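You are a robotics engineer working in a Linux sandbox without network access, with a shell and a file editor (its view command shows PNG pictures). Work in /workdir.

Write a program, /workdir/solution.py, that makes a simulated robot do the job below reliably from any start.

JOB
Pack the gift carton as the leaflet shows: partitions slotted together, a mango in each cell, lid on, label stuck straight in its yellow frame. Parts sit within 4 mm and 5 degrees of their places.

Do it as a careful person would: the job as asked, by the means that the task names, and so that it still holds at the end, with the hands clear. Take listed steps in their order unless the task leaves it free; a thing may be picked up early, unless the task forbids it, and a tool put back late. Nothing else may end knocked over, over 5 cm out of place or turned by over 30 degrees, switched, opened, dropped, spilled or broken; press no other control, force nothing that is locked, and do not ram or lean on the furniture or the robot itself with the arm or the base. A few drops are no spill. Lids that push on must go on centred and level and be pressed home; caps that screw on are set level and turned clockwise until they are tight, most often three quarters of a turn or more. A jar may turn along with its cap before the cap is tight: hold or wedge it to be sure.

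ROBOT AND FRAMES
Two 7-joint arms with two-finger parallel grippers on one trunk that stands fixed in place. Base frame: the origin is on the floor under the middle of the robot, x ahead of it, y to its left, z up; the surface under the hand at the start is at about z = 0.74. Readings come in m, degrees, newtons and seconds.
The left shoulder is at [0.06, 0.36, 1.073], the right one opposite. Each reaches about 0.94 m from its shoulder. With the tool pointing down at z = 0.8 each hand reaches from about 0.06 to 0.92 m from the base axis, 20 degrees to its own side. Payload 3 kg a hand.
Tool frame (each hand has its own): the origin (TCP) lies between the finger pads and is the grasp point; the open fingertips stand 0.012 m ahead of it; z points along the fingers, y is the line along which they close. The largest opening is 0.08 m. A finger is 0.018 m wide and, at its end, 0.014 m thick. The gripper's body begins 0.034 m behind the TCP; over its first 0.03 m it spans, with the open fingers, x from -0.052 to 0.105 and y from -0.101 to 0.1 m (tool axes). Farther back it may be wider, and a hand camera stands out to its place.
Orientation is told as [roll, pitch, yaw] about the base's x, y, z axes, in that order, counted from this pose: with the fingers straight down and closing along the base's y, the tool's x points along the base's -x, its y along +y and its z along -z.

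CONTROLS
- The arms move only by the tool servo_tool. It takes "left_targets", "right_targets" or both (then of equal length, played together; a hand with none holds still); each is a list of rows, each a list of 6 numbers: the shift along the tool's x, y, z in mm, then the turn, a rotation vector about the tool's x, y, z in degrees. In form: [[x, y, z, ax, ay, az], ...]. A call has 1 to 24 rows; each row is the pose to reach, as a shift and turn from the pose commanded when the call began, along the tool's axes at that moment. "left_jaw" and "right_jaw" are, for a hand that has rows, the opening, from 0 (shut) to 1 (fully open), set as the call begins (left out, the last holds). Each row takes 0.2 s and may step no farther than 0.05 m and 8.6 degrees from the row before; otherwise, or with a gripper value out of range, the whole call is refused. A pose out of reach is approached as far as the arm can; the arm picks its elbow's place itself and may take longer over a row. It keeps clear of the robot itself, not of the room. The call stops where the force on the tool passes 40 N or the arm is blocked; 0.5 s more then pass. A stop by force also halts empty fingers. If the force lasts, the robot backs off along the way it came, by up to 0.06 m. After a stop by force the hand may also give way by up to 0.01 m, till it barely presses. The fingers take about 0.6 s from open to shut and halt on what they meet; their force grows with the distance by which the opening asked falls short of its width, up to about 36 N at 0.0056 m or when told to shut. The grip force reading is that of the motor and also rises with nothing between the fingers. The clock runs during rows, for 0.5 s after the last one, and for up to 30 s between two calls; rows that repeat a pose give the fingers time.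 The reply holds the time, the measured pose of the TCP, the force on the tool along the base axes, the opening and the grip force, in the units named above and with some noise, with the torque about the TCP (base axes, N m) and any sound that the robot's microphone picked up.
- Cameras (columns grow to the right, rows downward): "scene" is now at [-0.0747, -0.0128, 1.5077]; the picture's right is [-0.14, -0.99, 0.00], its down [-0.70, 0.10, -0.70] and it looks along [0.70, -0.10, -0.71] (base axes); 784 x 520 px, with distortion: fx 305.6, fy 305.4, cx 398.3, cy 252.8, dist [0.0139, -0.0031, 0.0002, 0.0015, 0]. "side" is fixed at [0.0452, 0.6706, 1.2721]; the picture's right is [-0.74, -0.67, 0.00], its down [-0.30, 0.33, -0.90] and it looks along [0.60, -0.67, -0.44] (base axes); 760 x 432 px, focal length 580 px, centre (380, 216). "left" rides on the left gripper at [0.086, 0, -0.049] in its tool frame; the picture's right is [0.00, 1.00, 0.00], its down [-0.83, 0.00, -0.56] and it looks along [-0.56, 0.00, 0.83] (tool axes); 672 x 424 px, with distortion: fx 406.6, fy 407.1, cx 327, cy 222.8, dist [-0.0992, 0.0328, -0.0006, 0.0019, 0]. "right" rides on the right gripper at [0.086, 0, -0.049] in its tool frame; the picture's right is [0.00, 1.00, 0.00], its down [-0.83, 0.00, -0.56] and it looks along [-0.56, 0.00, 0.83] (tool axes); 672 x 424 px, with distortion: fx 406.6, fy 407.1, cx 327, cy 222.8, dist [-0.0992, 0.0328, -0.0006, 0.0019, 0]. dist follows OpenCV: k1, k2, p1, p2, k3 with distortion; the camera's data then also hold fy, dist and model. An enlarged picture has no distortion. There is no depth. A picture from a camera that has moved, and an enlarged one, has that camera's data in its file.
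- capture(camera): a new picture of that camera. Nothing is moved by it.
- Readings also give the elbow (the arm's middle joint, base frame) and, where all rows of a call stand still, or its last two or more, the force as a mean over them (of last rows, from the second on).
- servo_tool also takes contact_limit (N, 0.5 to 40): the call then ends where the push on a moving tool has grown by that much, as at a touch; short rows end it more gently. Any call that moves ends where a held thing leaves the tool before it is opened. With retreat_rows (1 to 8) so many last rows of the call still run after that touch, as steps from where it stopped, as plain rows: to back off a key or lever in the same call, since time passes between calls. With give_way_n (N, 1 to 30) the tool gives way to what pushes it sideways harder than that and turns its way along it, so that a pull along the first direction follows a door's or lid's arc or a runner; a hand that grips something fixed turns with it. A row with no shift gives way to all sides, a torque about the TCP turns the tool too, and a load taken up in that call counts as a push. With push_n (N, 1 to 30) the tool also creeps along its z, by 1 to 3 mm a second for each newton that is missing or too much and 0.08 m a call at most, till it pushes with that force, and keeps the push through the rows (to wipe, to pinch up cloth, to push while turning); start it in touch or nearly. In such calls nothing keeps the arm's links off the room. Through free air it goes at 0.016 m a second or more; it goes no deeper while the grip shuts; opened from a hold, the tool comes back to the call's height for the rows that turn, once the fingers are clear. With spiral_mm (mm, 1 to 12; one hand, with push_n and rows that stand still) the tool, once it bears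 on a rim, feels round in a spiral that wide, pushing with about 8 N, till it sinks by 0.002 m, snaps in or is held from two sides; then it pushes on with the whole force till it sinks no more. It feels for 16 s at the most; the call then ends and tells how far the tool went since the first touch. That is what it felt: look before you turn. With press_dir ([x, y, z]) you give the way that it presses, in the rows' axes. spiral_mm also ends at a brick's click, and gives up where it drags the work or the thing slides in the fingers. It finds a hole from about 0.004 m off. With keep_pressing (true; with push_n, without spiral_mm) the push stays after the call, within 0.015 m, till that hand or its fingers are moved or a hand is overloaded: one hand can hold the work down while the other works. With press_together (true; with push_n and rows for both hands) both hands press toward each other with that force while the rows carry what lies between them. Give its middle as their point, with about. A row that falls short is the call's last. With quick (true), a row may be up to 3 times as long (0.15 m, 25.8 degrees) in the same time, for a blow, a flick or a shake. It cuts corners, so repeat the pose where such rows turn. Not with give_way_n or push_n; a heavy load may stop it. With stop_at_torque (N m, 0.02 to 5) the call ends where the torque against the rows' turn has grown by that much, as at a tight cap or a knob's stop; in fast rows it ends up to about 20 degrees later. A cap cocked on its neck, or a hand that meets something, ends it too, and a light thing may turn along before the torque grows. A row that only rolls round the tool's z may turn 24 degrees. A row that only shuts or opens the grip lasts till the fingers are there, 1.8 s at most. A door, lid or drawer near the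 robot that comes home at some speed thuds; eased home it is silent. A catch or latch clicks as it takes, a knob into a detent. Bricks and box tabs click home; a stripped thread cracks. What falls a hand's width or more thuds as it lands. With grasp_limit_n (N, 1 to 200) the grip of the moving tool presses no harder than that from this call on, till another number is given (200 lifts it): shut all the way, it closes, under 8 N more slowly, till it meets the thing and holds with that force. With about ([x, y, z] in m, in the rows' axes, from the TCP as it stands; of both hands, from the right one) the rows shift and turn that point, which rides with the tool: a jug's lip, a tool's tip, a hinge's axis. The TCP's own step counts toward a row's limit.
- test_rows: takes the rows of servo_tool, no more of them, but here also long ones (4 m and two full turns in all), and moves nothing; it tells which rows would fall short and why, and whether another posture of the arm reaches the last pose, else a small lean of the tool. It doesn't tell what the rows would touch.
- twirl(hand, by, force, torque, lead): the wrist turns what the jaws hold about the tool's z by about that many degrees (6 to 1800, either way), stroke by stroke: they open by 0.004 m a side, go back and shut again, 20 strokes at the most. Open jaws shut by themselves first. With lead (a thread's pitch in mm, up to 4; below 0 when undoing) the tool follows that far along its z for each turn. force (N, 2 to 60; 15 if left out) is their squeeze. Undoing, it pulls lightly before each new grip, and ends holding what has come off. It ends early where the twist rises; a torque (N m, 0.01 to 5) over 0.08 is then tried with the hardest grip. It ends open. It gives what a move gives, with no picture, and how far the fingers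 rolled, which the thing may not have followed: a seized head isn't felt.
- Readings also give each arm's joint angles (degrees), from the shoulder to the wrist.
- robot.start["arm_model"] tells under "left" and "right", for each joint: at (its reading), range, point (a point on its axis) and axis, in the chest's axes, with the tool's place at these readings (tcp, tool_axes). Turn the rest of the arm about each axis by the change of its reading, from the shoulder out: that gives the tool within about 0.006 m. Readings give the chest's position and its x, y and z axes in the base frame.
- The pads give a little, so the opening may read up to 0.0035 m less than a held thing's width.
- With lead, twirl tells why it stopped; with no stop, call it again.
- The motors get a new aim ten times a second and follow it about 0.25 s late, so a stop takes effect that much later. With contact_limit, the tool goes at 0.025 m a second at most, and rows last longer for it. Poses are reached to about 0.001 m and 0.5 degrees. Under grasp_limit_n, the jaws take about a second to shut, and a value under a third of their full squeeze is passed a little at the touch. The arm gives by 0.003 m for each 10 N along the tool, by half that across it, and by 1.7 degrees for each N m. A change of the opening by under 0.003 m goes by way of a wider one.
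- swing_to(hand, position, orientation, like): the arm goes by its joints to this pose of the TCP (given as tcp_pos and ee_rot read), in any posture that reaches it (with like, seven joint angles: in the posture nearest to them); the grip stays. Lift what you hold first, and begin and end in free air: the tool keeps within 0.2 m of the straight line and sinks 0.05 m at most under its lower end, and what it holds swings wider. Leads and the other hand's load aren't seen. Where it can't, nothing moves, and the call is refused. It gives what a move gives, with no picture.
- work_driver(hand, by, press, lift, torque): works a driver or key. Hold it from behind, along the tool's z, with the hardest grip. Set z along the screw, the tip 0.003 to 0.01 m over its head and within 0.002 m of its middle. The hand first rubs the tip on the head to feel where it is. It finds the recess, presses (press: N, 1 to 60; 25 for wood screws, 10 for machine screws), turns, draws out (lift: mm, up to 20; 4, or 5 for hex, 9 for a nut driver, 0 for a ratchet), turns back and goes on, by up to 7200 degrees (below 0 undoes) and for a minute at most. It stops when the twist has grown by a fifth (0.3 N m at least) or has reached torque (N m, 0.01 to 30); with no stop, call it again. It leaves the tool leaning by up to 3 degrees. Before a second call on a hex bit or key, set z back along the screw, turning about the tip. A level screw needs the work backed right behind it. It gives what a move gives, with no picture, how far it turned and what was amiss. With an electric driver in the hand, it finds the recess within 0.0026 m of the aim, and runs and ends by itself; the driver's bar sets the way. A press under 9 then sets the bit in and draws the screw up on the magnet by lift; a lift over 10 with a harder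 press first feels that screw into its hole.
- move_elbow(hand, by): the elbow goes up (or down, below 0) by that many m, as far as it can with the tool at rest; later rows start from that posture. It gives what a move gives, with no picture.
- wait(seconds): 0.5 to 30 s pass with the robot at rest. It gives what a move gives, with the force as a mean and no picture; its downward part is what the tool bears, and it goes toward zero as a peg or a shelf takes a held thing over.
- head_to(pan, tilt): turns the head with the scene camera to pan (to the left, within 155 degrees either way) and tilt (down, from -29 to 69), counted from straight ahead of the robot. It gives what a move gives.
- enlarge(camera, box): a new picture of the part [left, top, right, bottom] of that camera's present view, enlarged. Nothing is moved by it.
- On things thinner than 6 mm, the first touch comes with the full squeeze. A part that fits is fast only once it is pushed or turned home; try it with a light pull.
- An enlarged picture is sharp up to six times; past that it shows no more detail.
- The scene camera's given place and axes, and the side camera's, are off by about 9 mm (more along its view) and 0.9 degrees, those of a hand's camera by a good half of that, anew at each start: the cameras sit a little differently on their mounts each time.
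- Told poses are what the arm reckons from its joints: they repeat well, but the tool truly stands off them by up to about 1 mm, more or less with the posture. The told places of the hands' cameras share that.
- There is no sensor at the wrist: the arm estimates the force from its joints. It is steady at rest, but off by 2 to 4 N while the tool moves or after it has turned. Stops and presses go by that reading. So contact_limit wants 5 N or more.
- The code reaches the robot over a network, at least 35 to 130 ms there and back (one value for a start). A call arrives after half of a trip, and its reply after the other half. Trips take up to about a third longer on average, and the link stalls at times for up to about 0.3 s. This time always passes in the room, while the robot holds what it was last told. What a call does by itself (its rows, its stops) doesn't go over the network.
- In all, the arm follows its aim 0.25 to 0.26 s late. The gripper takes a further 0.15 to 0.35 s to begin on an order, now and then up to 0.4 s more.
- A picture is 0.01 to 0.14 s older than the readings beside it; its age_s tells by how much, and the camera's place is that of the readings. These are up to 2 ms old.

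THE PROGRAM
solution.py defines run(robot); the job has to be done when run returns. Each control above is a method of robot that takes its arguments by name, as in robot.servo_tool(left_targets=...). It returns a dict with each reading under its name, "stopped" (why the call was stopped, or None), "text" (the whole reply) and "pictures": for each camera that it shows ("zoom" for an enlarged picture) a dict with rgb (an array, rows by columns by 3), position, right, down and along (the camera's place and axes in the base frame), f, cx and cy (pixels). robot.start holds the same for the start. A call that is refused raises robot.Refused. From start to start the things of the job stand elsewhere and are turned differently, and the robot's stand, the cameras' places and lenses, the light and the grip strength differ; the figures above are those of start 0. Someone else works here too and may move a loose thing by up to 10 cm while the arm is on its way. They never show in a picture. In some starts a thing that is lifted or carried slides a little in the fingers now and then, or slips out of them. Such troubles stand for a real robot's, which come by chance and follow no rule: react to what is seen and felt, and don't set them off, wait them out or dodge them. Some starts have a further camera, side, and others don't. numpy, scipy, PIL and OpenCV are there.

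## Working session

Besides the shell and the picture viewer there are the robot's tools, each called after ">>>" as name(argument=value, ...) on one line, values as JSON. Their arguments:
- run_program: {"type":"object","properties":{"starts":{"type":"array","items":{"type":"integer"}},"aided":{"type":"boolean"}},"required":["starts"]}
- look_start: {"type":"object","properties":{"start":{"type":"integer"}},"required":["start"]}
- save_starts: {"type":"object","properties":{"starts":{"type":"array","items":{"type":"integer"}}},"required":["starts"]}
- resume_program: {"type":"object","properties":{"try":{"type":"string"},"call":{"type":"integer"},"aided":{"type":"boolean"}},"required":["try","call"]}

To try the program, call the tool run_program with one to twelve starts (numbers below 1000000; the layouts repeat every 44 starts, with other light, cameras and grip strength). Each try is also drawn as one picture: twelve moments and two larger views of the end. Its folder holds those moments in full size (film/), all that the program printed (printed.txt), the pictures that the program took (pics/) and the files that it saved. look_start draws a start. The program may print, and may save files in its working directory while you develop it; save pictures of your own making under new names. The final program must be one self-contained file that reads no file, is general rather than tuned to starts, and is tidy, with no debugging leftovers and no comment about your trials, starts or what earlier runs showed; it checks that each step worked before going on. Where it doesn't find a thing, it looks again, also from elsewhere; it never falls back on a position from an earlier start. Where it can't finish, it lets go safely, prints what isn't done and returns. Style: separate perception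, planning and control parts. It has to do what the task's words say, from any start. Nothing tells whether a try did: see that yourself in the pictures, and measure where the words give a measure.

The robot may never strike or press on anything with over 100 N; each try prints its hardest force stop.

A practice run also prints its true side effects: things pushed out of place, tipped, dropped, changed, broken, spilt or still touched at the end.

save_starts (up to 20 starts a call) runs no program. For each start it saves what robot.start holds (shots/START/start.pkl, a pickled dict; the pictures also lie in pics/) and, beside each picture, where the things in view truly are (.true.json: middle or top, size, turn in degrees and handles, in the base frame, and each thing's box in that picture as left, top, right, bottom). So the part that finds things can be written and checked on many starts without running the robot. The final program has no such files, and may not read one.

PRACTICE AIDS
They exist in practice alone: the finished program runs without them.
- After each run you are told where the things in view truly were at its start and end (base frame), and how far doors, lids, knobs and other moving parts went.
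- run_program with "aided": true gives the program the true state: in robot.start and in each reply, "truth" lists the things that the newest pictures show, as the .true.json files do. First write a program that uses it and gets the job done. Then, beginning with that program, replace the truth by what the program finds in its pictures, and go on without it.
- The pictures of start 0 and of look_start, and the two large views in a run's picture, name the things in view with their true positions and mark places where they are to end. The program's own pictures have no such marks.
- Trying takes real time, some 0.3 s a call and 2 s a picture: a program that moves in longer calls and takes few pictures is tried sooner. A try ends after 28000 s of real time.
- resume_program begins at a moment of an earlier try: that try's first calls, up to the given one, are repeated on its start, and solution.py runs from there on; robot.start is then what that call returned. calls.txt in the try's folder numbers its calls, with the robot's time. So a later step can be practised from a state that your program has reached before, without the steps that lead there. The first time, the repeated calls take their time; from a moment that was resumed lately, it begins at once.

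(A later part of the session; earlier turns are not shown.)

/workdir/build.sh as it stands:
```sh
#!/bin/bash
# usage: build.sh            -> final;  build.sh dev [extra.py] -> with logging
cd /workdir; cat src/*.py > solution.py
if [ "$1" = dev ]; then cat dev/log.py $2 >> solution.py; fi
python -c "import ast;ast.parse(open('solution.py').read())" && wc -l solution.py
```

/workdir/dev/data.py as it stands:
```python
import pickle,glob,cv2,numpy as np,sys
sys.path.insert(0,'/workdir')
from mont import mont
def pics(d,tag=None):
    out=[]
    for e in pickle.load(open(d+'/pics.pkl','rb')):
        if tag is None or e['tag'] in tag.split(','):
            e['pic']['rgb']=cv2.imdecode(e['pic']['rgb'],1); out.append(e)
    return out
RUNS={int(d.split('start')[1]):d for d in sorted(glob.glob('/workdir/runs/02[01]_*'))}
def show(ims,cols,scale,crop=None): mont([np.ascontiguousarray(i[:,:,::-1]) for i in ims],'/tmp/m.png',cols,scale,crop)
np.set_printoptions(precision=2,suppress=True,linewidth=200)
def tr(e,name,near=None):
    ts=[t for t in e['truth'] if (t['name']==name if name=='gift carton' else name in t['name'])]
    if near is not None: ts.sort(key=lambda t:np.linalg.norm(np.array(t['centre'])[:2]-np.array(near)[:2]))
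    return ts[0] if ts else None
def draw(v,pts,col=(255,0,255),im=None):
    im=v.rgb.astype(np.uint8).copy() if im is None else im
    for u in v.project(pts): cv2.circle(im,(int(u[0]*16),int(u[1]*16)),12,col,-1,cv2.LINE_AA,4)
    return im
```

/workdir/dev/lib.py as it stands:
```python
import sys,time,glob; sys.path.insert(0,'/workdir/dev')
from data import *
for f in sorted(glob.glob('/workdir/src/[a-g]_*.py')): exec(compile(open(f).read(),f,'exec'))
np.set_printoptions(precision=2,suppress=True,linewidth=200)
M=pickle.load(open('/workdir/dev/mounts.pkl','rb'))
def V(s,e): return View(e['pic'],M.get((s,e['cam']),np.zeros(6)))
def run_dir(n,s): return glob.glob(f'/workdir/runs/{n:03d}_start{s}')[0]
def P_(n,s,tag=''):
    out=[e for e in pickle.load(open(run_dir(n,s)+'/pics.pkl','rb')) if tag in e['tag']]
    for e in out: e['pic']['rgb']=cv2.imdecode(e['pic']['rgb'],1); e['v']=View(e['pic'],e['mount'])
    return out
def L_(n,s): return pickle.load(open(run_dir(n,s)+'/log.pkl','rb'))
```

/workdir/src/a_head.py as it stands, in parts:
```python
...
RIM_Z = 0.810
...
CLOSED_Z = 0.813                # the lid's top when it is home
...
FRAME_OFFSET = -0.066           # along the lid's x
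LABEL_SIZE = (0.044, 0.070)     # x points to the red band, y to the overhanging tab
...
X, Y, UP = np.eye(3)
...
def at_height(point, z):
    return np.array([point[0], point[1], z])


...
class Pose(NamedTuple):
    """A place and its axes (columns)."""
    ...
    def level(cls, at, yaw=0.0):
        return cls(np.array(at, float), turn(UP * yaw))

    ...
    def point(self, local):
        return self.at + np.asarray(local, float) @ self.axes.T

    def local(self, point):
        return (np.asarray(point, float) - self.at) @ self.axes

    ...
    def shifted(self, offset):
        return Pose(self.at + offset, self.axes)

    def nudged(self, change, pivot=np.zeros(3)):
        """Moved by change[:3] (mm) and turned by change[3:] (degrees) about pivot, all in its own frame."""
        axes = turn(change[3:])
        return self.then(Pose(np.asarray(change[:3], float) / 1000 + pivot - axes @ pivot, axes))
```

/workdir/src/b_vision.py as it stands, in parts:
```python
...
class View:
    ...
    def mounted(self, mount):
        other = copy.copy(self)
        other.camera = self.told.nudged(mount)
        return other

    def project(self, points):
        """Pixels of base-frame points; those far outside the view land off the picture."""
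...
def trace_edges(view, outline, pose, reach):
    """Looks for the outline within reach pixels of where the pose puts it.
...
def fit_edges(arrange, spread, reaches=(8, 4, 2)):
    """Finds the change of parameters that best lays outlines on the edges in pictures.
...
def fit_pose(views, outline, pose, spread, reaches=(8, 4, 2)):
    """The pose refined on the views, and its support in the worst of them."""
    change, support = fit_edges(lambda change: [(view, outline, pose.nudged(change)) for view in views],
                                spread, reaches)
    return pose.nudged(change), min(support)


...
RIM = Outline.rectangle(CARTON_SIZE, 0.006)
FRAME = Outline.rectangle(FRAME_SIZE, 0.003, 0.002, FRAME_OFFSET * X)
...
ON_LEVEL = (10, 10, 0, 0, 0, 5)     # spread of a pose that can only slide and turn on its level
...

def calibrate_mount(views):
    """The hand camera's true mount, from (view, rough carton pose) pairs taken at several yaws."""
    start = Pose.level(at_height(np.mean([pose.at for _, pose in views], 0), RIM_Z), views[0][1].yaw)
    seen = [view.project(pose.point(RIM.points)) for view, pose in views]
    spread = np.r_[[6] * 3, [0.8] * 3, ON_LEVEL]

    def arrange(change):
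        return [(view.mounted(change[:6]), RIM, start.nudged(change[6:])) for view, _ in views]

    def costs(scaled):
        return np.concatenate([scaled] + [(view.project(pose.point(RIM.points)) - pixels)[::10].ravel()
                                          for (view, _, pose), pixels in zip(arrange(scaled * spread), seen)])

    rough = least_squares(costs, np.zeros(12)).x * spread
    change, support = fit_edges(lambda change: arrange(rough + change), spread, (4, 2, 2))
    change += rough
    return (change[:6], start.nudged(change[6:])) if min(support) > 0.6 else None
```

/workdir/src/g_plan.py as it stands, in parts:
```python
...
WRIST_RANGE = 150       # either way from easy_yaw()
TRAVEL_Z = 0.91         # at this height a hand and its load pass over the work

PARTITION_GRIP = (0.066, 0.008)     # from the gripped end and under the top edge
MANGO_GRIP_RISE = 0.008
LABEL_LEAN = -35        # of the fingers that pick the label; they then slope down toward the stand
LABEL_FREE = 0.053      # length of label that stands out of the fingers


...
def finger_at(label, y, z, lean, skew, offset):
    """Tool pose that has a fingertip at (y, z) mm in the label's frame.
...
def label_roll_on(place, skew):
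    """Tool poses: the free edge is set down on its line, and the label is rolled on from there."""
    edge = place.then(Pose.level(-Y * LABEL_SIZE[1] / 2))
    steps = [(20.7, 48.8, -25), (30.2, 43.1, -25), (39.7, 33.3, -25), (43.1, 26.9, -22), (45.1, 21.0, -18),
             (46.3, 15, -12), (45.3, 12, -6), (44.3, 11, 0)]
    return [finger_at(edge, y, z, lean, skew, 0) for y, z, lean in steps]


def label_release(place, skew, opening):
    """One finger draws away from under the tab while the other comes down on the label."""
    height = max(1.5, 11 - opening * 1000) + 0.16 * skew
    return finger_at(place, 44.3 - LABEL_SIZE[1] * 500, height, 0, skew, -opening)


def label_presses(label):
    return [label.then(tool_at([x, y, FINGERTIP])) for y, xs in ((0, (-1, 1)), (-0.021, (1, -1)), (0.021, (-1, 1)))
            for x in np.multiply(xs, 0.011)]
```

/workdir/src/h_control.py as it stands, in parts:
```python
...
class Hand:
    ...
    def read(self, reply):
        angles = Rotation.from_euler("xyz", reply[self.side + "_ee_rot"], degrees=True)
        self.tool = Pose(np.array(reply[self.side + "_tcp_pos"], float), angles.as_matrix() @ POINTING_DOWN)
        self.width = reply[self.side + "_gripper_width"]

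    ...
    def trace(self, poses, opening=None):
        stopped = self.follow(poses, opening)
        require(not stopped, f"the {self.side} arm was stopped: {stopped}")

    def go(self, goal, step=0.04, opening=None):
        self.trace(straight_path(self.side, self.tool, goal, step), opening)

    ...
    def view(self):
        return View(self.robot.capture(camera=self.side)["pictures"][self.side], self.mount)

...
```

View /tmp/m.png

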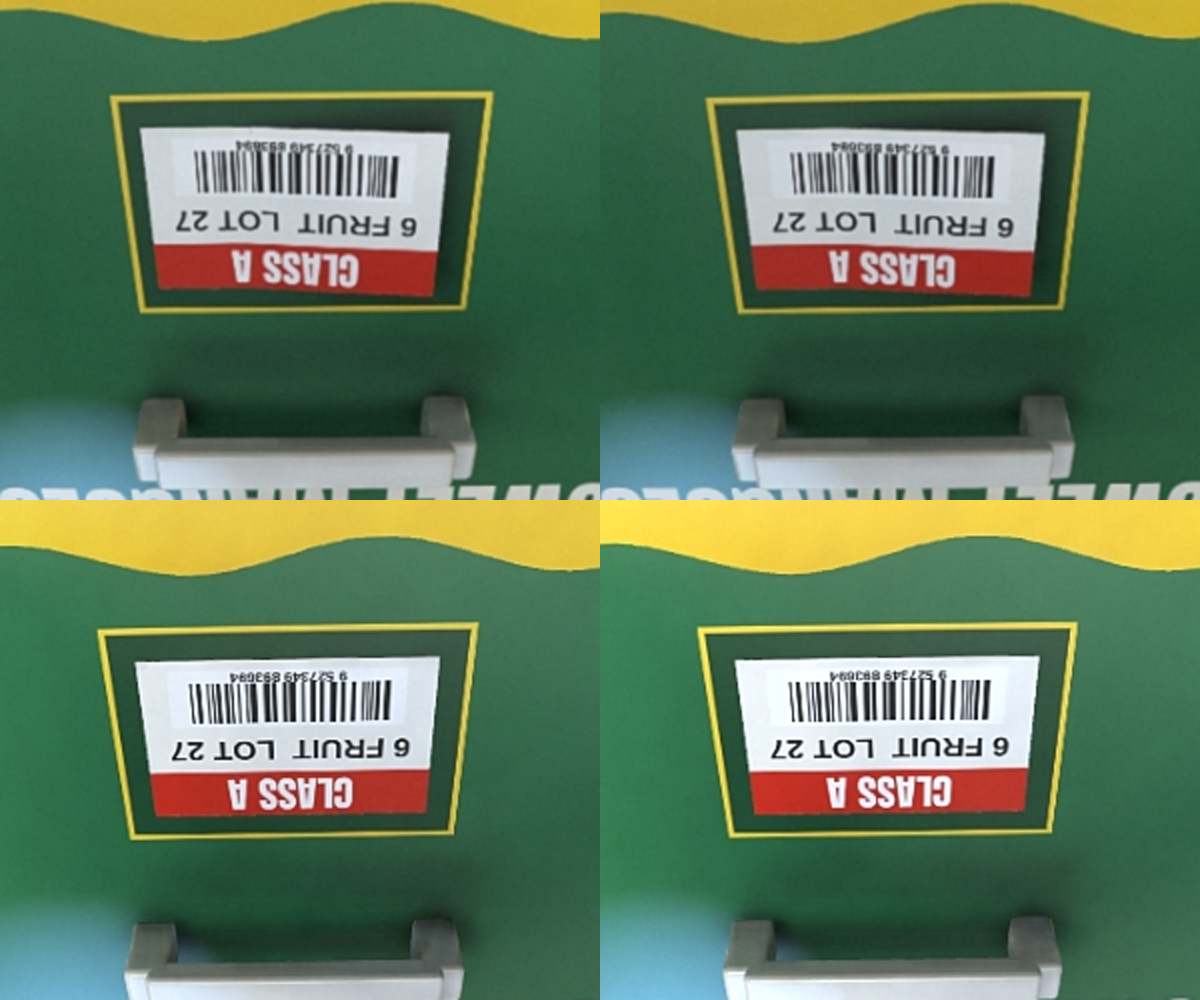

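```bash
cd /workdir && sed -n 260,268p runs/023_start9/calls.txt | cut -c1-200; python - <<'E'
import sys; sys.path.insert(0,'dev')
from lib import *
P=P_(23,9,'look_at_frame'); e=P[0]
print(e['mount'], e['call'])
lid=tr(e,'lid'); print(lid)
lidp=Pose.level([*lid['centre'][:2],CLOSED_Z],lid['yaw']+90)
l,s=fit_pose([e['v']],FRAME,lidp,ON_LEVEL,(12,6,3,2)); print(l.at*1000,l.yaw,s)
E
cat > dev/x_label.py <<'E'
def _main(packer):
    hand = packer.hands['right']; robot = packer.robot
    hand.mount = np.zeros(6)
    place = Pose.level(PLACE[:3], PLACE[3])
    path = label_roll_on(place, 0)
    hand.trace(path); hand.view()
    for opening in (0.004, 0.008, 0.016, 0.024, 0.034):
        hand.trace([label_release(place, 0, opening)] * 2, opening); hand.view()
        print(opening, (hand.tool.at*1000).round(1), robot.log[-2][1]['right_ft_force'])
    hand.go(hand.tool.shifted(UP * 0.03), 0.005); hand.view()
E
```

```text
260 416.1 s servo_tool
261 419.1 s servo_tool
262 420.3 s servo_tool
263 423.1 s servo_tool
264 424.4 s servo_tool
265 425.5 s servo_tool
266 427.9 s servo_tool
267 429.0 s servo_tool
268 430.2 s servo_tool
[ 0.89  5.18  1.36 -0.03 -0.34  0.45] 246
{'name': 'carton lid', 'centre': [0.642, -0.058, 0.81], 'size': [0.246, 0.261, 0.053], 'yaw': -90.0, 'tilt': 0, 'foot_top_z': [0.784, 0.837]}
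[641.36 -58.28 813.  ] -0.08318194440513033 1.0
```

```bash
cd /workdir && cat dev/x_label.py && python - <<'E'
import sys; sys.path.insert(0,'dev')
from lib import *
l=Pose.level([0.64136,-0.05828,0.813],-0.083); print(l.point(FRAME_OFFSET*X)*1000)
E
(echo "PLACE=[0.57536,-0.05818,0.813,-0.083]"; cat dev/x_label.py) > /tmp/x.py; ./build.sh dev /tmp/x.py
```

```text
def _main(packer):
    hand = packer.hands['right']; robot = packer.robot
    hand.mount = np.zeros(6)
    place = Pose.level(PLACE[:3], PLACE[3])
    path = label_roll_on(place, 0)
    hand.trace(path); hand.view()
    for opening in (0.004, 0.008, 0.016, 0.024, 0.034):
        hand.trace([label_release(place, 0, opening)] * 2, opening); hand.view()
        print(opening, (hand.tool.at*1000).round(1), robot.log[-2][1]['right_ft_force'])
    hand.go(hand.tool.shifted(UP * 0.03), 0.005); hand.view()
[575.36 -58.18 813.  ]
1278 solution.py
```

>>> resume_program(try="023_start9", call=265, aided=true)

```text
start 9: the program ran to its end; ended at 437 s after 14 calls; force stops 0; side effects: none; picture: runs/024_start9/film.png
truly, at the start (base frame, m): two-slot partition middle [0.645, 0.105, 0.774], turned 0.0 degrees; one-slot partition middle [0.645, 0.14, 0.774], turned 0.0 degrees; one-slot partition middle [0.645, 0.175, 0.774], turned 0.0 degrees; gift mango middle [0.535, 0.245, 0.773], turned 2.0 degrees; gift mango middle [0.536, 0.344, 0.773], turned 175.0 degrees; gift mango middle [0.65, 0.252, 0.772], turned -4.0 degrees; gift mango middle [0.653, 0.335, 0.773], turned 1.0 degrees; gift mango middle [0.771, 0.255, 0.773], turned -178.0 degrees; gift mango middle [0.77, 0.336, 0.773], turned -4.0 degrees; carton lid middle [0.536, -0.399, 0.774], turned -112.0 degrees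; class label middle [0.797, -0.36, 0.808], turned -90.0 degrees; gift carton middle [0.645, -0.06, 0.779], turned -90.0 degrees; gift carton board middle [0.645, -0.06, 0.774], turned -90.0 degrees; gift carton leaflet middle [0.947, -0.074, 0.873], turned -90.0 degrees; folded orange t-shirt middle [0.643, 0.558, 0.769], turned -89.0 degrees; folded orange t-shirt middle [0.637, 0.563, 0.75], turned -91.0 degrees
truly, at the end (base frame, m): two-slot partition middle [0.644, -0.059, 0.778], turned 0.0 degrees; one-slot partition middle [0.685, -0.059, 0.778], turned -90.0 degrees; one-slot partition middle [0.602, -0.059, 0.778], turned -90.0 degrees; gift mango middle [0.733, -0.12, 0.776], turned -88.0 degrees; gift mango middle [0.727, 0.001, 0.777], turned -93.0 degrees; gift mango middle [0.644, 0.001, 0.776], turned -90.0 degrees; gift mango middle [0.644, -0.116, 0.777], turned -94.0 degrees; gift mango middle [0.562, 0.0, 0.777], turned -92.0 degrees; gift mango middle [0.561, -0.118, 0.777], turned -93.0 degrees; carton lid middle [0.642, -0.059, 0.81], turned -90.0 degrees; class label middle [0.576, -0.06, 0.813], turned -90.0 degrees; gift carton middle [0.644, -0.059, 0.779], turned -90.0 degrees; gift carton board middle [0.645, -0.06, 0.774], turned -90.0 degrees; folded orange t-shirt middle [0.643, 0.558, 0.769], turned -89.0 degrees; folded orange t-shirt middle [0.637, 0.563, 0.75], turned -91.0 degrees; gift carton leaflet middle [0.947, -0.074, 0.873], turned -90.0 degrees
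0.004 [575.7 -47.  832. ] [-2.5, 3.7, 0.6]
0.008 [575.6 -45.8 828.5] [-2.5, 3.9, 1.1]
0.016 [575.1 -40.9 826. ] [-1.7, 3.1, 1.1]
0.024 [575.6 -36.3 826.7] [-1.8, 2.8, 1.0]
0.034 [575.5 -32.4 826.8] [-2.4, 2.9, 0.3]
```

```bash
cd /workdir && python - <<'E'
import sys; sys.path.insert(0,'dev')
from lib import *
P=P_(24,9)
show([cv2.resize(e['pic']['rgb'][0:300,130:530],None,fx=1.2,fy=1.2,interpolation=cv2.INTER_CUBIC) for e in P],4,1)
E
```

```text
(no output)
```

View /tmp/m.png

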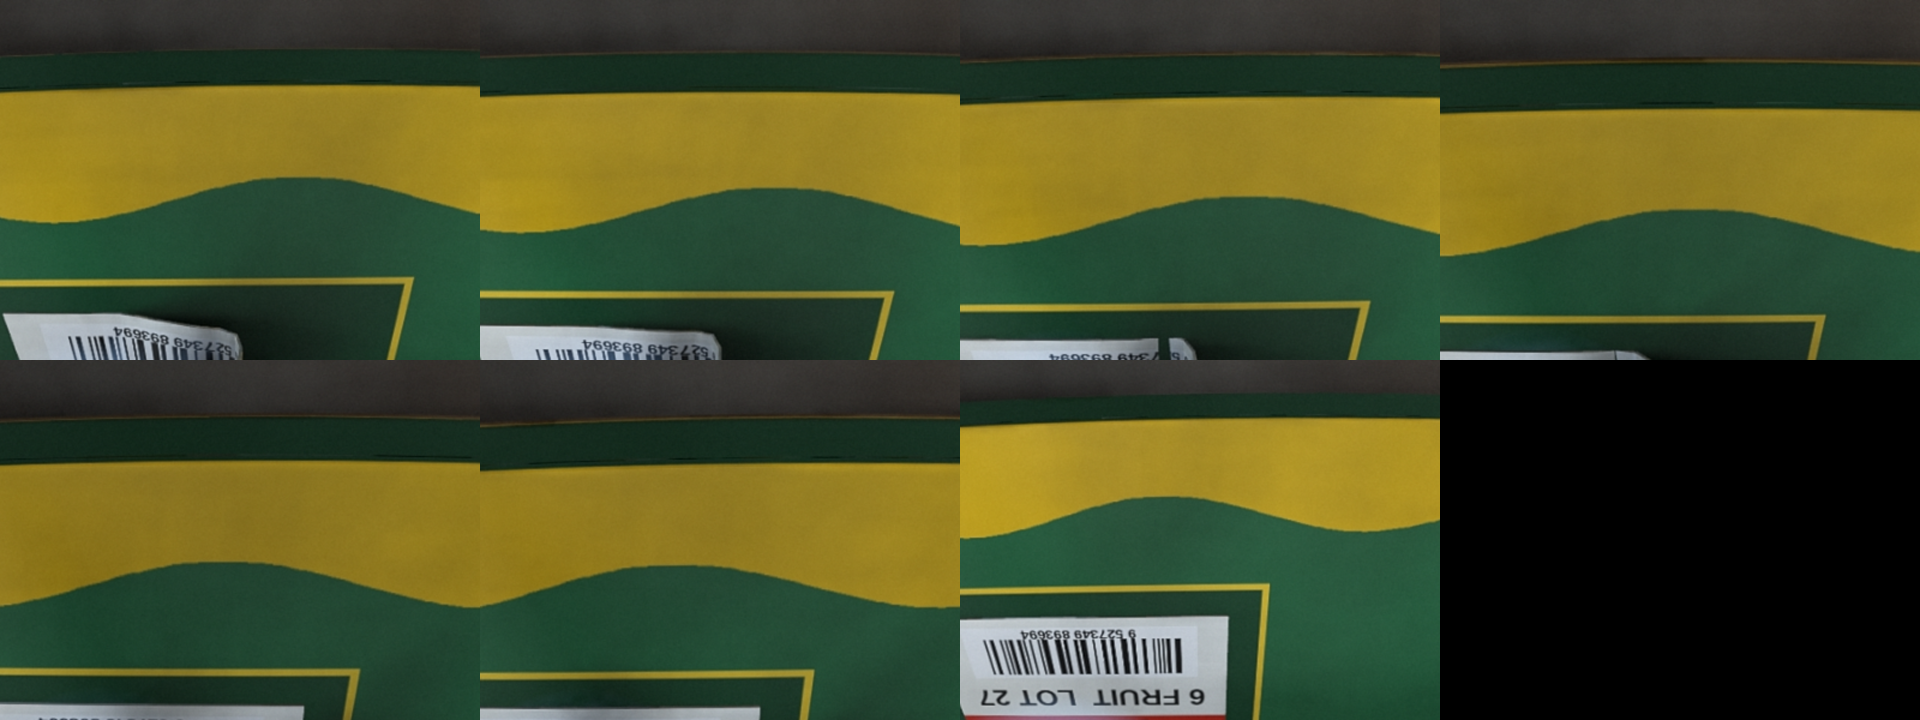

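```bash
cd /workdir && python - <<'E'
import sys; sys.path.insert(0,'dev')
from lib import *
P=P_(24,9)
show([cv2.resize(e['pic']['rgb'][230:424,110:490],None,fx=1.3,fy=1.3,interpolation=cv2.INTER_CUBIC) for e in P[:6]],3,1)
E
```

```text
(no output)
```

View /tmp/m.png

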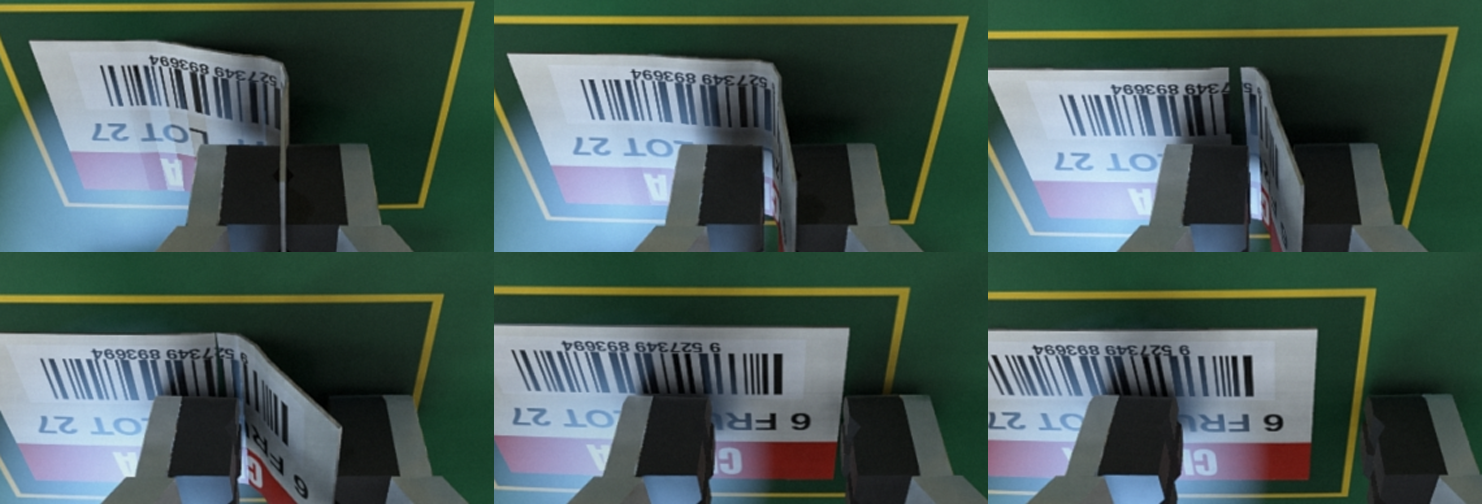

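```bash
cd /workdir && cat > dev/x_label.py <<'E'
def _main(packer):
    hand = packer.hands['right']; robot = packer.robot
    hand.mount = np.zeros(6)
    place = Pose.level(PLACE[:3], PLACE[3])
    path = label_roll_on(place, 0)
    hand.trace(path); hand.view()
    for opening, h in STEPS:
        hand.trace([finger_at(place, 44.3 - 35, h, 0, 0, -opening / 1000)] * 2, opening / 1000); hand.view()
    hand.go(hand.tool.shifted(UP * 0.03), 0.005); hand.view()
E
(echo "PLACE=[0.57536,-0.05818,0.813,-0.083]; STEPS=[(4,11),(8,11),(14,11),(20,11),(26,11),(34,11),(34,1.5)]"; cat dev/x_label.py) > /tmp/x.py; ./build.sh dev /tmp/x.py
cat > dev/v_label.py <<'E'
import sys; sys.path.insert(0,'dev')
from lib import *
P=P_(int(sys.argv[1]),int(sys.argv[2]))
for e in P: t=tr(e,'class label'); print((e['p']*1000).round(1),e['w'],t and (t['centre'],t['yaw'],t['foot_top_z']))
show([cv2.resize(e['pic']['rgb'][230:424,110:490],None,fx=1.1,fy=1.1,interpolation=cv2.INTER_CUBIC) for e in P[:9]],3,1)
E
```

```text
1277 solution.py
```

>>> resume_program(try="023_start9", call=265, aided=true)

```text
start 9: the program ran to its end; ended at 439 s after 18 calls; force stops 0; side effects: none; picture: runs/025_start9/film.png
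truly, at the start (base frame, m): two-slot partition middle [0.645, 0.105, 0.774], turned 0.0 degrees; one-slot partition middle [0.645, 0.14, 0.774], turned 0.0 degrees; one-slot partition middle [0.645, 0.175, 0.774], turned 0.0 degrees; gift mango middle [0.535, 0.245, 0.773], turned 2.0 degrees; gift mango middle [0.536, 0.344, 0.773], turned 175.0 degrees; gift mango middle [0.65, 0.252, 0.772], turned -4.0 degrees; gift mango middle [0.653, 0.335, 0.773], turned 1.0 degrees; gift mango middle [0.771, 0.255, 0.773], turned -178.0 degrees; gift mango middle [0.77, 0.336, 0.773], turned -4.0 degrees; carton lid middle [0.536, -0.399, 0.774], turned -112.0 degrees; class label middle [0.797, -0.36, 0.808], turned -90.0 degrees; gift carton middle [0.645, -0.06, 0.779], turned -90.0 degrees; gift carton board middle [0.645, -0.06, 0.774], turned -90.0 degrees; gift carton leaflet middle [0.947, -0.074, 0.873], turned -90.0 degrees; folded orange t-shirt middle [0.643, 0.558, 0.769], turned -89.0 degrees; folded orange t-shirt middle [0.637, 0.563, 0.75], turned -91.0 degrees
truly, at the end (base frame, m): carton lid middle [0.642, -0.057, 0.81], turned -90.0 degrees; class label middle [0.576, -0.058, 0.813], turned -90.0 degrees; gift carton middle [0.644, -0.059, 0.779], turned -90.0 degrees; gift carton board middle [0.645, -0.06, 0.774], turned -90.0 degrees; folded orange t-shirt middle [0.643, 0.558, 0.769], turned -89.0 degrees; folded orange t-shirt middle [0.637, 0.563, 0.75], turned -91.0 degrees; gift carton leaflet middle [0.947, -0.074, 0.873], turned -90.0 degrees
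```

```bash
cd /workdir && python dev/v_label.py 25 9
```

```text
[575.2 -48.  836. ] 0.0005 ([0.576, -0.071, 0.828], -90.0, [0.813, 0.843])
[575.6 -47.1 836.1] 0.005 ([0.576, -0.07, 0.828], -90.0, [0.813, 0.843])
[575.5 -45.  836. ] 0.0079 ([0.576, -0.068, 0.828], -90.0, [0.813, 0.843])
[575.8 -42.5 836.1] 0.0139 ([0.576, -0.064, 0.828], -90.0, [0.813, 0.843])
[575.4 -38.3 836.2] 0.0199 ([0.576, -0.061, 0.824], -90.0, [0.813, 0.835])
[574.9 -36.2 835.3] 0.0259 ([0.576, -0.058, 0.814], -90.0, [0.813, 0.814])
[575.6 -31.9 836.7] 0.0341 ([0.576, -0.058, 0.814], -90.0, [0.813, 0.814])
[575.8 -31.8 826.7] 0.0341 ([0.576, -0.058, 0.813], -90.0, [0.813, 0.814])
[575.6 -32.1 856.2] 0.0341 ([0.576, -0.058, 0.813], -90.0, [0.813, 0.814])
```

View /tmp/m.png

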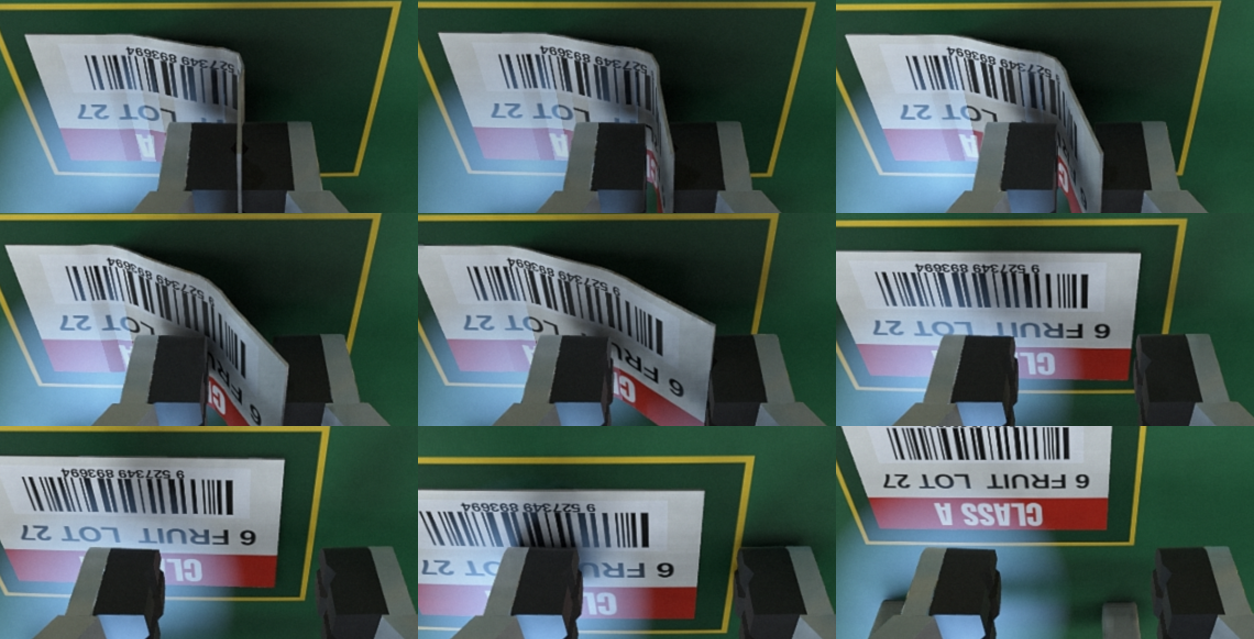

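```bash
cd /workdir && (echo "PLACE=[0.57536,-0.05818,0.813,-0.083]; STEPS=[(5,11),(11,11),(17,10),(22,7),(27,3),(34,1.5)]"; cat dev/x_label.py) > /tmp/x.py; ./build.sh dev /tmp/x.py
```

```text
1277 solution.py
```

>>> resume_program(try="023_start9", call=265, aided=true)

```text
start 9: the program ran to its end; ended at 438 s after 16 calls; force stops 0; side effects: none; picture: runs/026_start9/film.png
truly, at the start (base frame, m): two-slot partition middle [0.645, 0.105, 0.774], turned 0.0 degrees; one-slot partition middle [0.645, 0.14, 0.774], turned 0.0 degrees; one-slot partition middle [0.645, 0.175, 0.774], turned 0.0 degrees; gift mango middle [0.535, 0.245, 0.773], turned 2.0 degrees; gift mango middle [0.536, 0.344, 0.773], turned 175.0 degrees; gift mango middle [0.65, 0.252, 0.772], turned -4.0 degrees; gift mango middle [0.653, 0.335, 0.773], turned 1.0 degrees; gift mango middle [0.771, 0.255, 0.773], turned -178.0 degrees; gift mango middle [0.77, 0.336, 0.773], turned -4.0 degrees; carton lid middle [0.536, -0.399, 0.774], turned -112.0 degrees; class label middle [0.797, -0.36, 0.808], turned -90.0 degrees; gift carton middle [0.645, -0.06, 0.779], turned -90.0 degrees; gift carton board middle [0.645, -0.06, 0.774], turned -90.0 degrees; gift carton leaflet middle [0.947, -0.074, 0.873], turned -90.0 degrees; folded orange t-shirt middle [0.643, 0.558, 0.769], turned -89.0 degrees; folded orange t-shirt middle [0.637, 0.563, 0.75], turned -91.0 degrees
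truly, at the end (base frame, m): carton lid middle [0.642, -0.057, 0.81], turned -90.0 degrees; class label middle [0.576, -0.058, 0.813], turned -90.0 degrees; gift carton middle [0.644, -0.059, 0.779], turned -90.0 degrees; gift carton board middle [0.645, -0.06, 0.774], turned -90.0 degrees; folded orange t-shirt middle [0.643, 0.558, 0.769], turned -89.0 degrees; folded orange t-shirt middle [0.637, 0.563, 0.75], turned -91.0 degrees; gift carton leaflet middle [0.947, -0.074, 0.873], turned -90.0 degrees
```

```bash
cd /workdir && python dev/v_label.py 26 9
```

```text
[575.2 -48.  836. ] 0.0005 ([0.576, -0.071, 0.828], -90.0, [0.813, 0.843])
[575.8 -46.6 836.1] 0.005 ([0.576, -0.069, 0.828], -90.0, [0.813, 0.843])
[575.1 -43.8 836.2] 0.011 ([0.576, -0.066, 0.828], -90.0, [0.813, 0.843])
[576.  -40.3 835.3] 0.017 ([0.576, -0.062, 0.827], -90.0, [0.813, 0.84])
[575.2 -38.1 831.8] 0.0221 ([0.576, -0.06, 0.823], -90.0, [0.813, 0.833])
[575.2 -34.7 827.6] 0.0269 ([0.576, -0.058, 0.813], -90.0, [0.813, 0.814])
[575.6 -32.6 826.7] 0.0341 ([0.576, -0.058, 0.813], -90.0, [0.813, 0.814])
[575.7 -32.6 856.6] 0.0341 ([0.576, -0.058, 0.813], -90.0, [0.813, 0.814])
```

View /tmp/m.png

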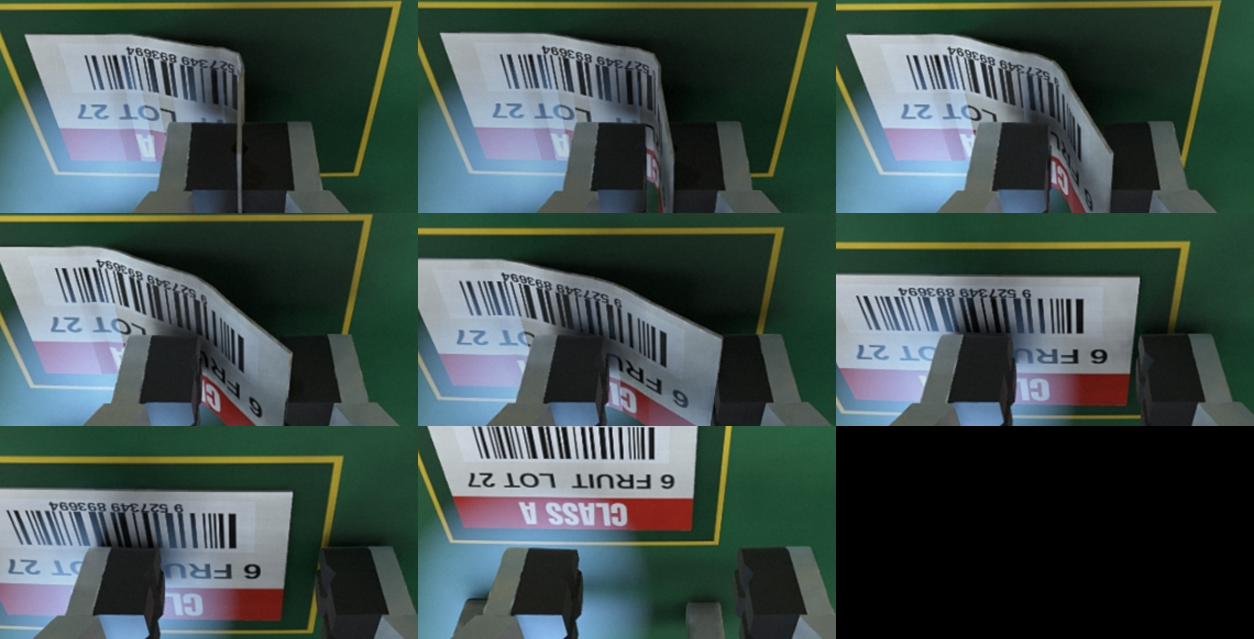

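```bash
cd /workdir && python - <<'E'
import sys; sys.path.insert(0,'dev')
from lib import *
L=L_(23,10); ks=[i for i,(t,r) in enumerate(L) if 'shut' in t]; print(ks)
for i,(tag,r) in enumerate(L):
    if ks[1]<=i<=ks[3]+3 and 't' in r and any(k in tag for k in('shut','feel','release','settle','rise')):
        ts=[t for t in r['truth'] if 'one-slot' in t['name']]
        print(i,tag[-28:],(np.array(r['right_tcp_pos'])*1000).round(1),r['right_ee_rot'],r['right_gripper_width'],(r['stopped'] or '')[:8],[(t['centre'],t['yaw'],t['tilt']) for t in ts][:1])
P=P_(23,10,'fit_partition/view')
print([(e['call'],e['cam']) for e in P])
show([e['pic']['rgb'] for e in P[2:6]],2,1)
E
```

```text
[109, 133, 161, 189, 218, 247, 276]
133 ion/take_partition/take/shut [645.2  90.1 791.5] [-0.1, -0.1, -0.4] 0.0026  [([0.695, 0.09, 0.774], 0.0, 0)]
135 _main/fit_partition/rise/go [645.8  90.1 910.3] [0.0, -0.1, -0.4] 0.0026  [([0.696, 0.09, 0.893], 0.0, 0)]
140 main/fit_partition/settle/go [ 735.5 -156.5  864.5] [0.1, -2.2, 90.2] 0.0026  [([0.735, -0.106, 0.849], 90.0, 2)]
141 main/fit_partition/settle/go [ 734.4 -155.9  864.5] [0.0, -2.8, 89.7] 0.0026  [([0.735, -0.105, 0.849], 90.0, 3)]
143 t_go/set_down/travel/rise/go [ 734.5 -156.1  909.7] [0.0, -2.7, 89.7] 0.0026  [([0.735, -0.106, 0.895], 90.0, 3)]
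146 in/let_go/set_down/settle/go [645.1  90.7 821.3] [0.1, -0.3, -0.3] 0.0026  [([0.695, 0.091, 0.804], 0.0, 0)]
147 in/let_go/set_down/settle/go [645.3  89.9 821.5] [0.0, -0.3, -0.3] 0.0026  [([0.695, 0.09, 0.804], 0.0, 0)]
148 _main/let_go/set_down/feel [645.9  90.1 791.7] [0.1, 0.5, -0.3] 0.0026  [([0.696, 0.09, 0.775], 0.0, 1)]
149 main/let_go/set_down/release [645.8  90.1 791.5] [0.1, 0.6, -0.2] 0.0187  [([0.696, 0.09, 0.774], 0.0, 0)]
150 main/let_go/set_down/rise/go [643.9  90.8 908.5] [-0.4, 0.1, -0.7] 0.0187  [([0.696, 0.09, 0.774], 0.0, 0)]
159 ion/take_partition/take/feel [645.6  90.9 792.1] [-0.1, -0.4, -0.2] 0.0187  [([0.696, 0.09, 0.774], 0.0, 0)]
161 ion/take_partition/take/shut [645.8  90.2 792.2] [-0.2, 0.1, -0.2] 0.0026  [([0.696, 0.09, 0.774], 0.0, 0)]
163 _main/fit_partition/rise/go [646.1  89.7 910.5] [-0.1, 0.1, -0.2] 0.0026  [([0.696, 0.09, 0.892], 0.0, 0)]
168 main/fit_partition/settle/go [ 734.8 -156.1  865. ] [0.1, -2.6, 90.3] 0.0026  [([0.735, -0.106, 0.849], 90.0, 3)]
169 main/fit_partition/settle/go [ 734.8 -156.2  864.9] [0.1, -2.6, 90.3] 0.0026  [([0.735, -0.106, 0.849], 90.0, 3)]
171 t_go/set_down/travel/rise/go [ 734.7 -155.9  909.7] [0.2, -2.1, 90.2] 0.0026  [([0.735, -0.105, 0.894], 90.0, 2)]
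174 in/let_go/set_down/settle/go [645.4  90.4 822.7] [0.1, 0.4, -0.4] 0.0026  [([0.695, 0.09, 0.805], 0.0, 0)]
175 in/let_go/set_down/settle/go [645.4  90.4 821.9] [-0.5, -0.1, -0.4] 0.0026  [([0.695, 0.09, 0.804], 0.0, 0)]
176 _main/let_go/set_down/feel [646.2  90.4 806.1] [-0.5, 0.0, -0.4] 0.0026 stopped  [([0.696, 0.09, 0.788], 0.0, 0)]
177 main/let_go/set_down/release [646.1  90.2 805.8] [-0.2, 0.0, 0.0] 0.0187  [([0.698, 0.089, 0.782], 0.0, 5)]
178 main/let_go/set_down/rise/go [646.1  90.3 910.6] [-0.2, -0.1, 0.0] 0.0187  [([0.698, 0.089, 0.782], 0.0, 5)]
187 ion/take_partition/take/feel [653.5  89.3 791.8] [-0.1, -0.2, -0.6] 0.0187  [([0.698, 0.089, 0.782], 0.0, 5)]
189 ion/take_partition/take/shut [653.4  90.6 792.1] [-0.1, 0.1, -0.6] 0.0029  [([0.698, 0.09, 0.783], -1.0, 4)]
191 _main/fit_partition/rise/go [653.7  90.2 910.3] [-0.1, 0.1, -0.5] 0.0029  [([0.698, 0.09, 0.901], -1.0, 4)]
[(110, 'left'), (134, 'right'), (142, 'right'), (162, 'right'), (170, 'right'), (190, 'right'), (219, 'right'), (248, 'right'), (277, 'right')]
```

View /tmp/m.png

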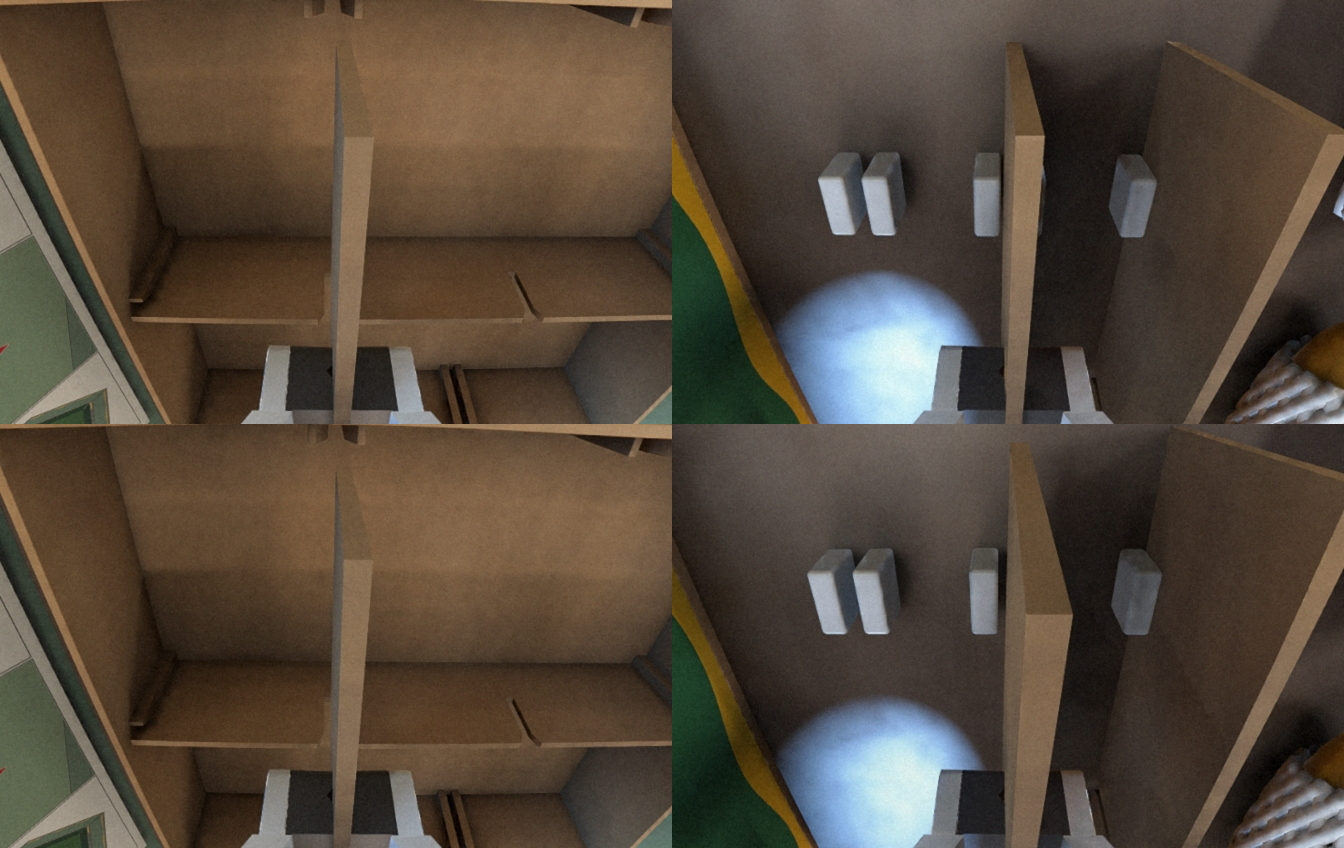

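```bash
cd /workdir && python - <<'E'
import sys; sys.path.insert(0,'dev')
from lib import *
L=L_(23,13)
for i,(tag,r) in enumerate(L):
    if r.get('stopped'): print(i,tag[-30:],r['left_gripper_width'],r['stopped'])
import re
def sub(f,a,b):
    s=open(f).read(); assert s.count(a)==1,(f,a,s.count(a)); open(f,'w').write(s.replace(a,b))
open('dev/ed.py','w').write('''def sub(f,a,b):
    f='/workdir/src/'+f; s=open(f).read(); assert s.count(a)==1,(f,a,s.count(a)); open(f,'w').write(s.replace(a,b))
def between(f,a,b,new):
    f='/workdir/src/'+f; s=open(f).read(); assert s.count(a)==1,(f,a,s.count(a)); i=s.index(a); j=s.index(b,i+1) if b else len(s); open(f,'w').write(s[:i]+new+s[j:])
''')
E
python - <<'E'
import sys; sys.path.insert(0,'/workdir/dev')
from ed import *
between('b_vision.py','def calibrate_mount(views):',None,'''def carton_stays(view, carton):
    """Whether a close view shows both a long and a short piece of the rim where the pose has them."""
    found, normals, _, shows = trace_edges(view, RIM, carton, 12)
    points = carton.point(RIM.points)
    misses = np.abs(np.sum((view.project(points) - found) * normals, 1))
    close = shows & (misses * view.camera.local(points)[:, 2] / view.focal[0] < 0.0012)
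    return all(np.sum(close & (RIM.outward[:, axis] != 0)) >= 7 for axis in (0, 1))


def calibrate_mount(views):
    """The hand camera's true mount and the carton's pose, from (view, rough carton pose) pairs at several yaws.

    One view may be left out; None if the others still disagree.
    """
    choices = [views, *itertools.combinations(views, len(views) - 1)]
    return next(filter(None, (fit_mount(choice) for choice in choices if len(choice) >= 4)), None)


def fit_mount(views):
    start = Pose.level(at_height(np.mean([pose.at for _, pose in views], 0), RIM_Z), views[0][1].yaw)
    seen = [view.project(pose.point(RIM.points)) for view, pose in views]
    spread = np.r_[[6] * 3, [0.8] * 3, ON_LEVEL]

    def arrange(change):
        return [(view.mounted(change[:6]), RIM, start.nudged(change[6:])) for view, _ in views]

    def costs(scaled):
        return np.concatenate([scaled] + [(view.project(pose.point(RIM.points)) - pixels)[::10].ravel()
                                          for (view, _, pose), pixels in zip(arrange(scaled * spread), seen)])

    rough = least_squares(costs, np.zeros(12), loss="soft_l1").x * spread
    change, support = fit_edges(lambda change: arrange(rough + change), spread, (4, 2, 2))
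    change += rough
    return (change[:6], start.nudged(change[6:])) if min(support) > 0.6 else None
''')
sub('g_plan.py','''TRAVEL_Z = 0.91         # at this height a hand and its load pass over the work
''','''TRAVEL_Z = 0.91         # at this height a hand and its load pass over the work
CARRY_Z = 0.875         # enough for a partition or a mango
''')
sub('g_plan.py','''LABEL_FREE = 0.053      # length of label that stands out of the fingers
''','')
between('g_plan.py','def label_release(','def label_presses','''def label_release(place, skew):
    """(opening, tool pose) pairs: one finger draws away from under the tab, then the other comes down on it."""
    steps = [(0.005, 11), (0.011, 11), (0.017, 11), (0.023, 9), (0.028, 5), (0.034, 1.5)]
    return [(opening, finger_at(place, 44.3 - 500 * LABEL_SIZE[1], height + 0.16 * skew, 0, skew, -opening))
            for opening, height in steps]


''')
sub('h_control.py','''        for opening in (0.004, 0.008, 0.016, 0.024, 0.034):
            hand.trace([label_release(place, skew, opening)] * 2, opening)
''','''        for opening, pose in label_release(place, skew):
            hand.trace([pose] * 2, opening)
''')
E
cat dev/t1.py | head -30
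```

```text
38 /look_at_carton/look/travel/go 0.0 stopped in row 1 (left hand): the held thing left the tool; the commanded pose is now the measured one
import sys,time; sys.path.insert(0,'/workdir/dev')
from data import *
for f in ('a_head','b_vision'): exec(open(f'/workdir/src/{f}.py').read())
np.set_printoptions(precision=2,suppress=True,linewidth=200)
M={}
for s,d in RUNS.items():
    P=pics(d); c=np.array([t for t in P[0]['truth'] if t['name']=='gift carton'][0]['centre'])
    for cam in('right','left'):
        vs=[]; t0=time.time()
        for e in P:
            if e['tag']=='cal' and e['cam']==cam:
                v=View(e['pic']); p=find_carton(v,c+[.05,-.06,0],calibrated=False); vs.append((v,p))
        if cam=='left' and len(sys.argv)>1:
            v=View([e for e in P if e['tag']=='rack0'][0]['pic']); vs.append((v,fit_pose([v],RIM,vs[1][1],(10,10,8,1,1,5))[0]))
        if any(p is None for v,p in vs): print(s,cam,'not found',[p is None for v,p in vs]); continue
        r=calibrate_mount(vs)
        if r is None: print(s,cam,'fail'); continue
        m,p=r; M[s,cam]=m
        print(s,cam,m,'err',(p.at-c)[:2]*1000,round(p.yaw,2),np.array([fit_pose([v.mounted(m)],RIM,p,ON_LEVEL)[1] for v,_ in vs]),round(time.time()-t0,1))
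pickle.dump(M,open('/workdir/dev/mounts.pkl','wb'))
```

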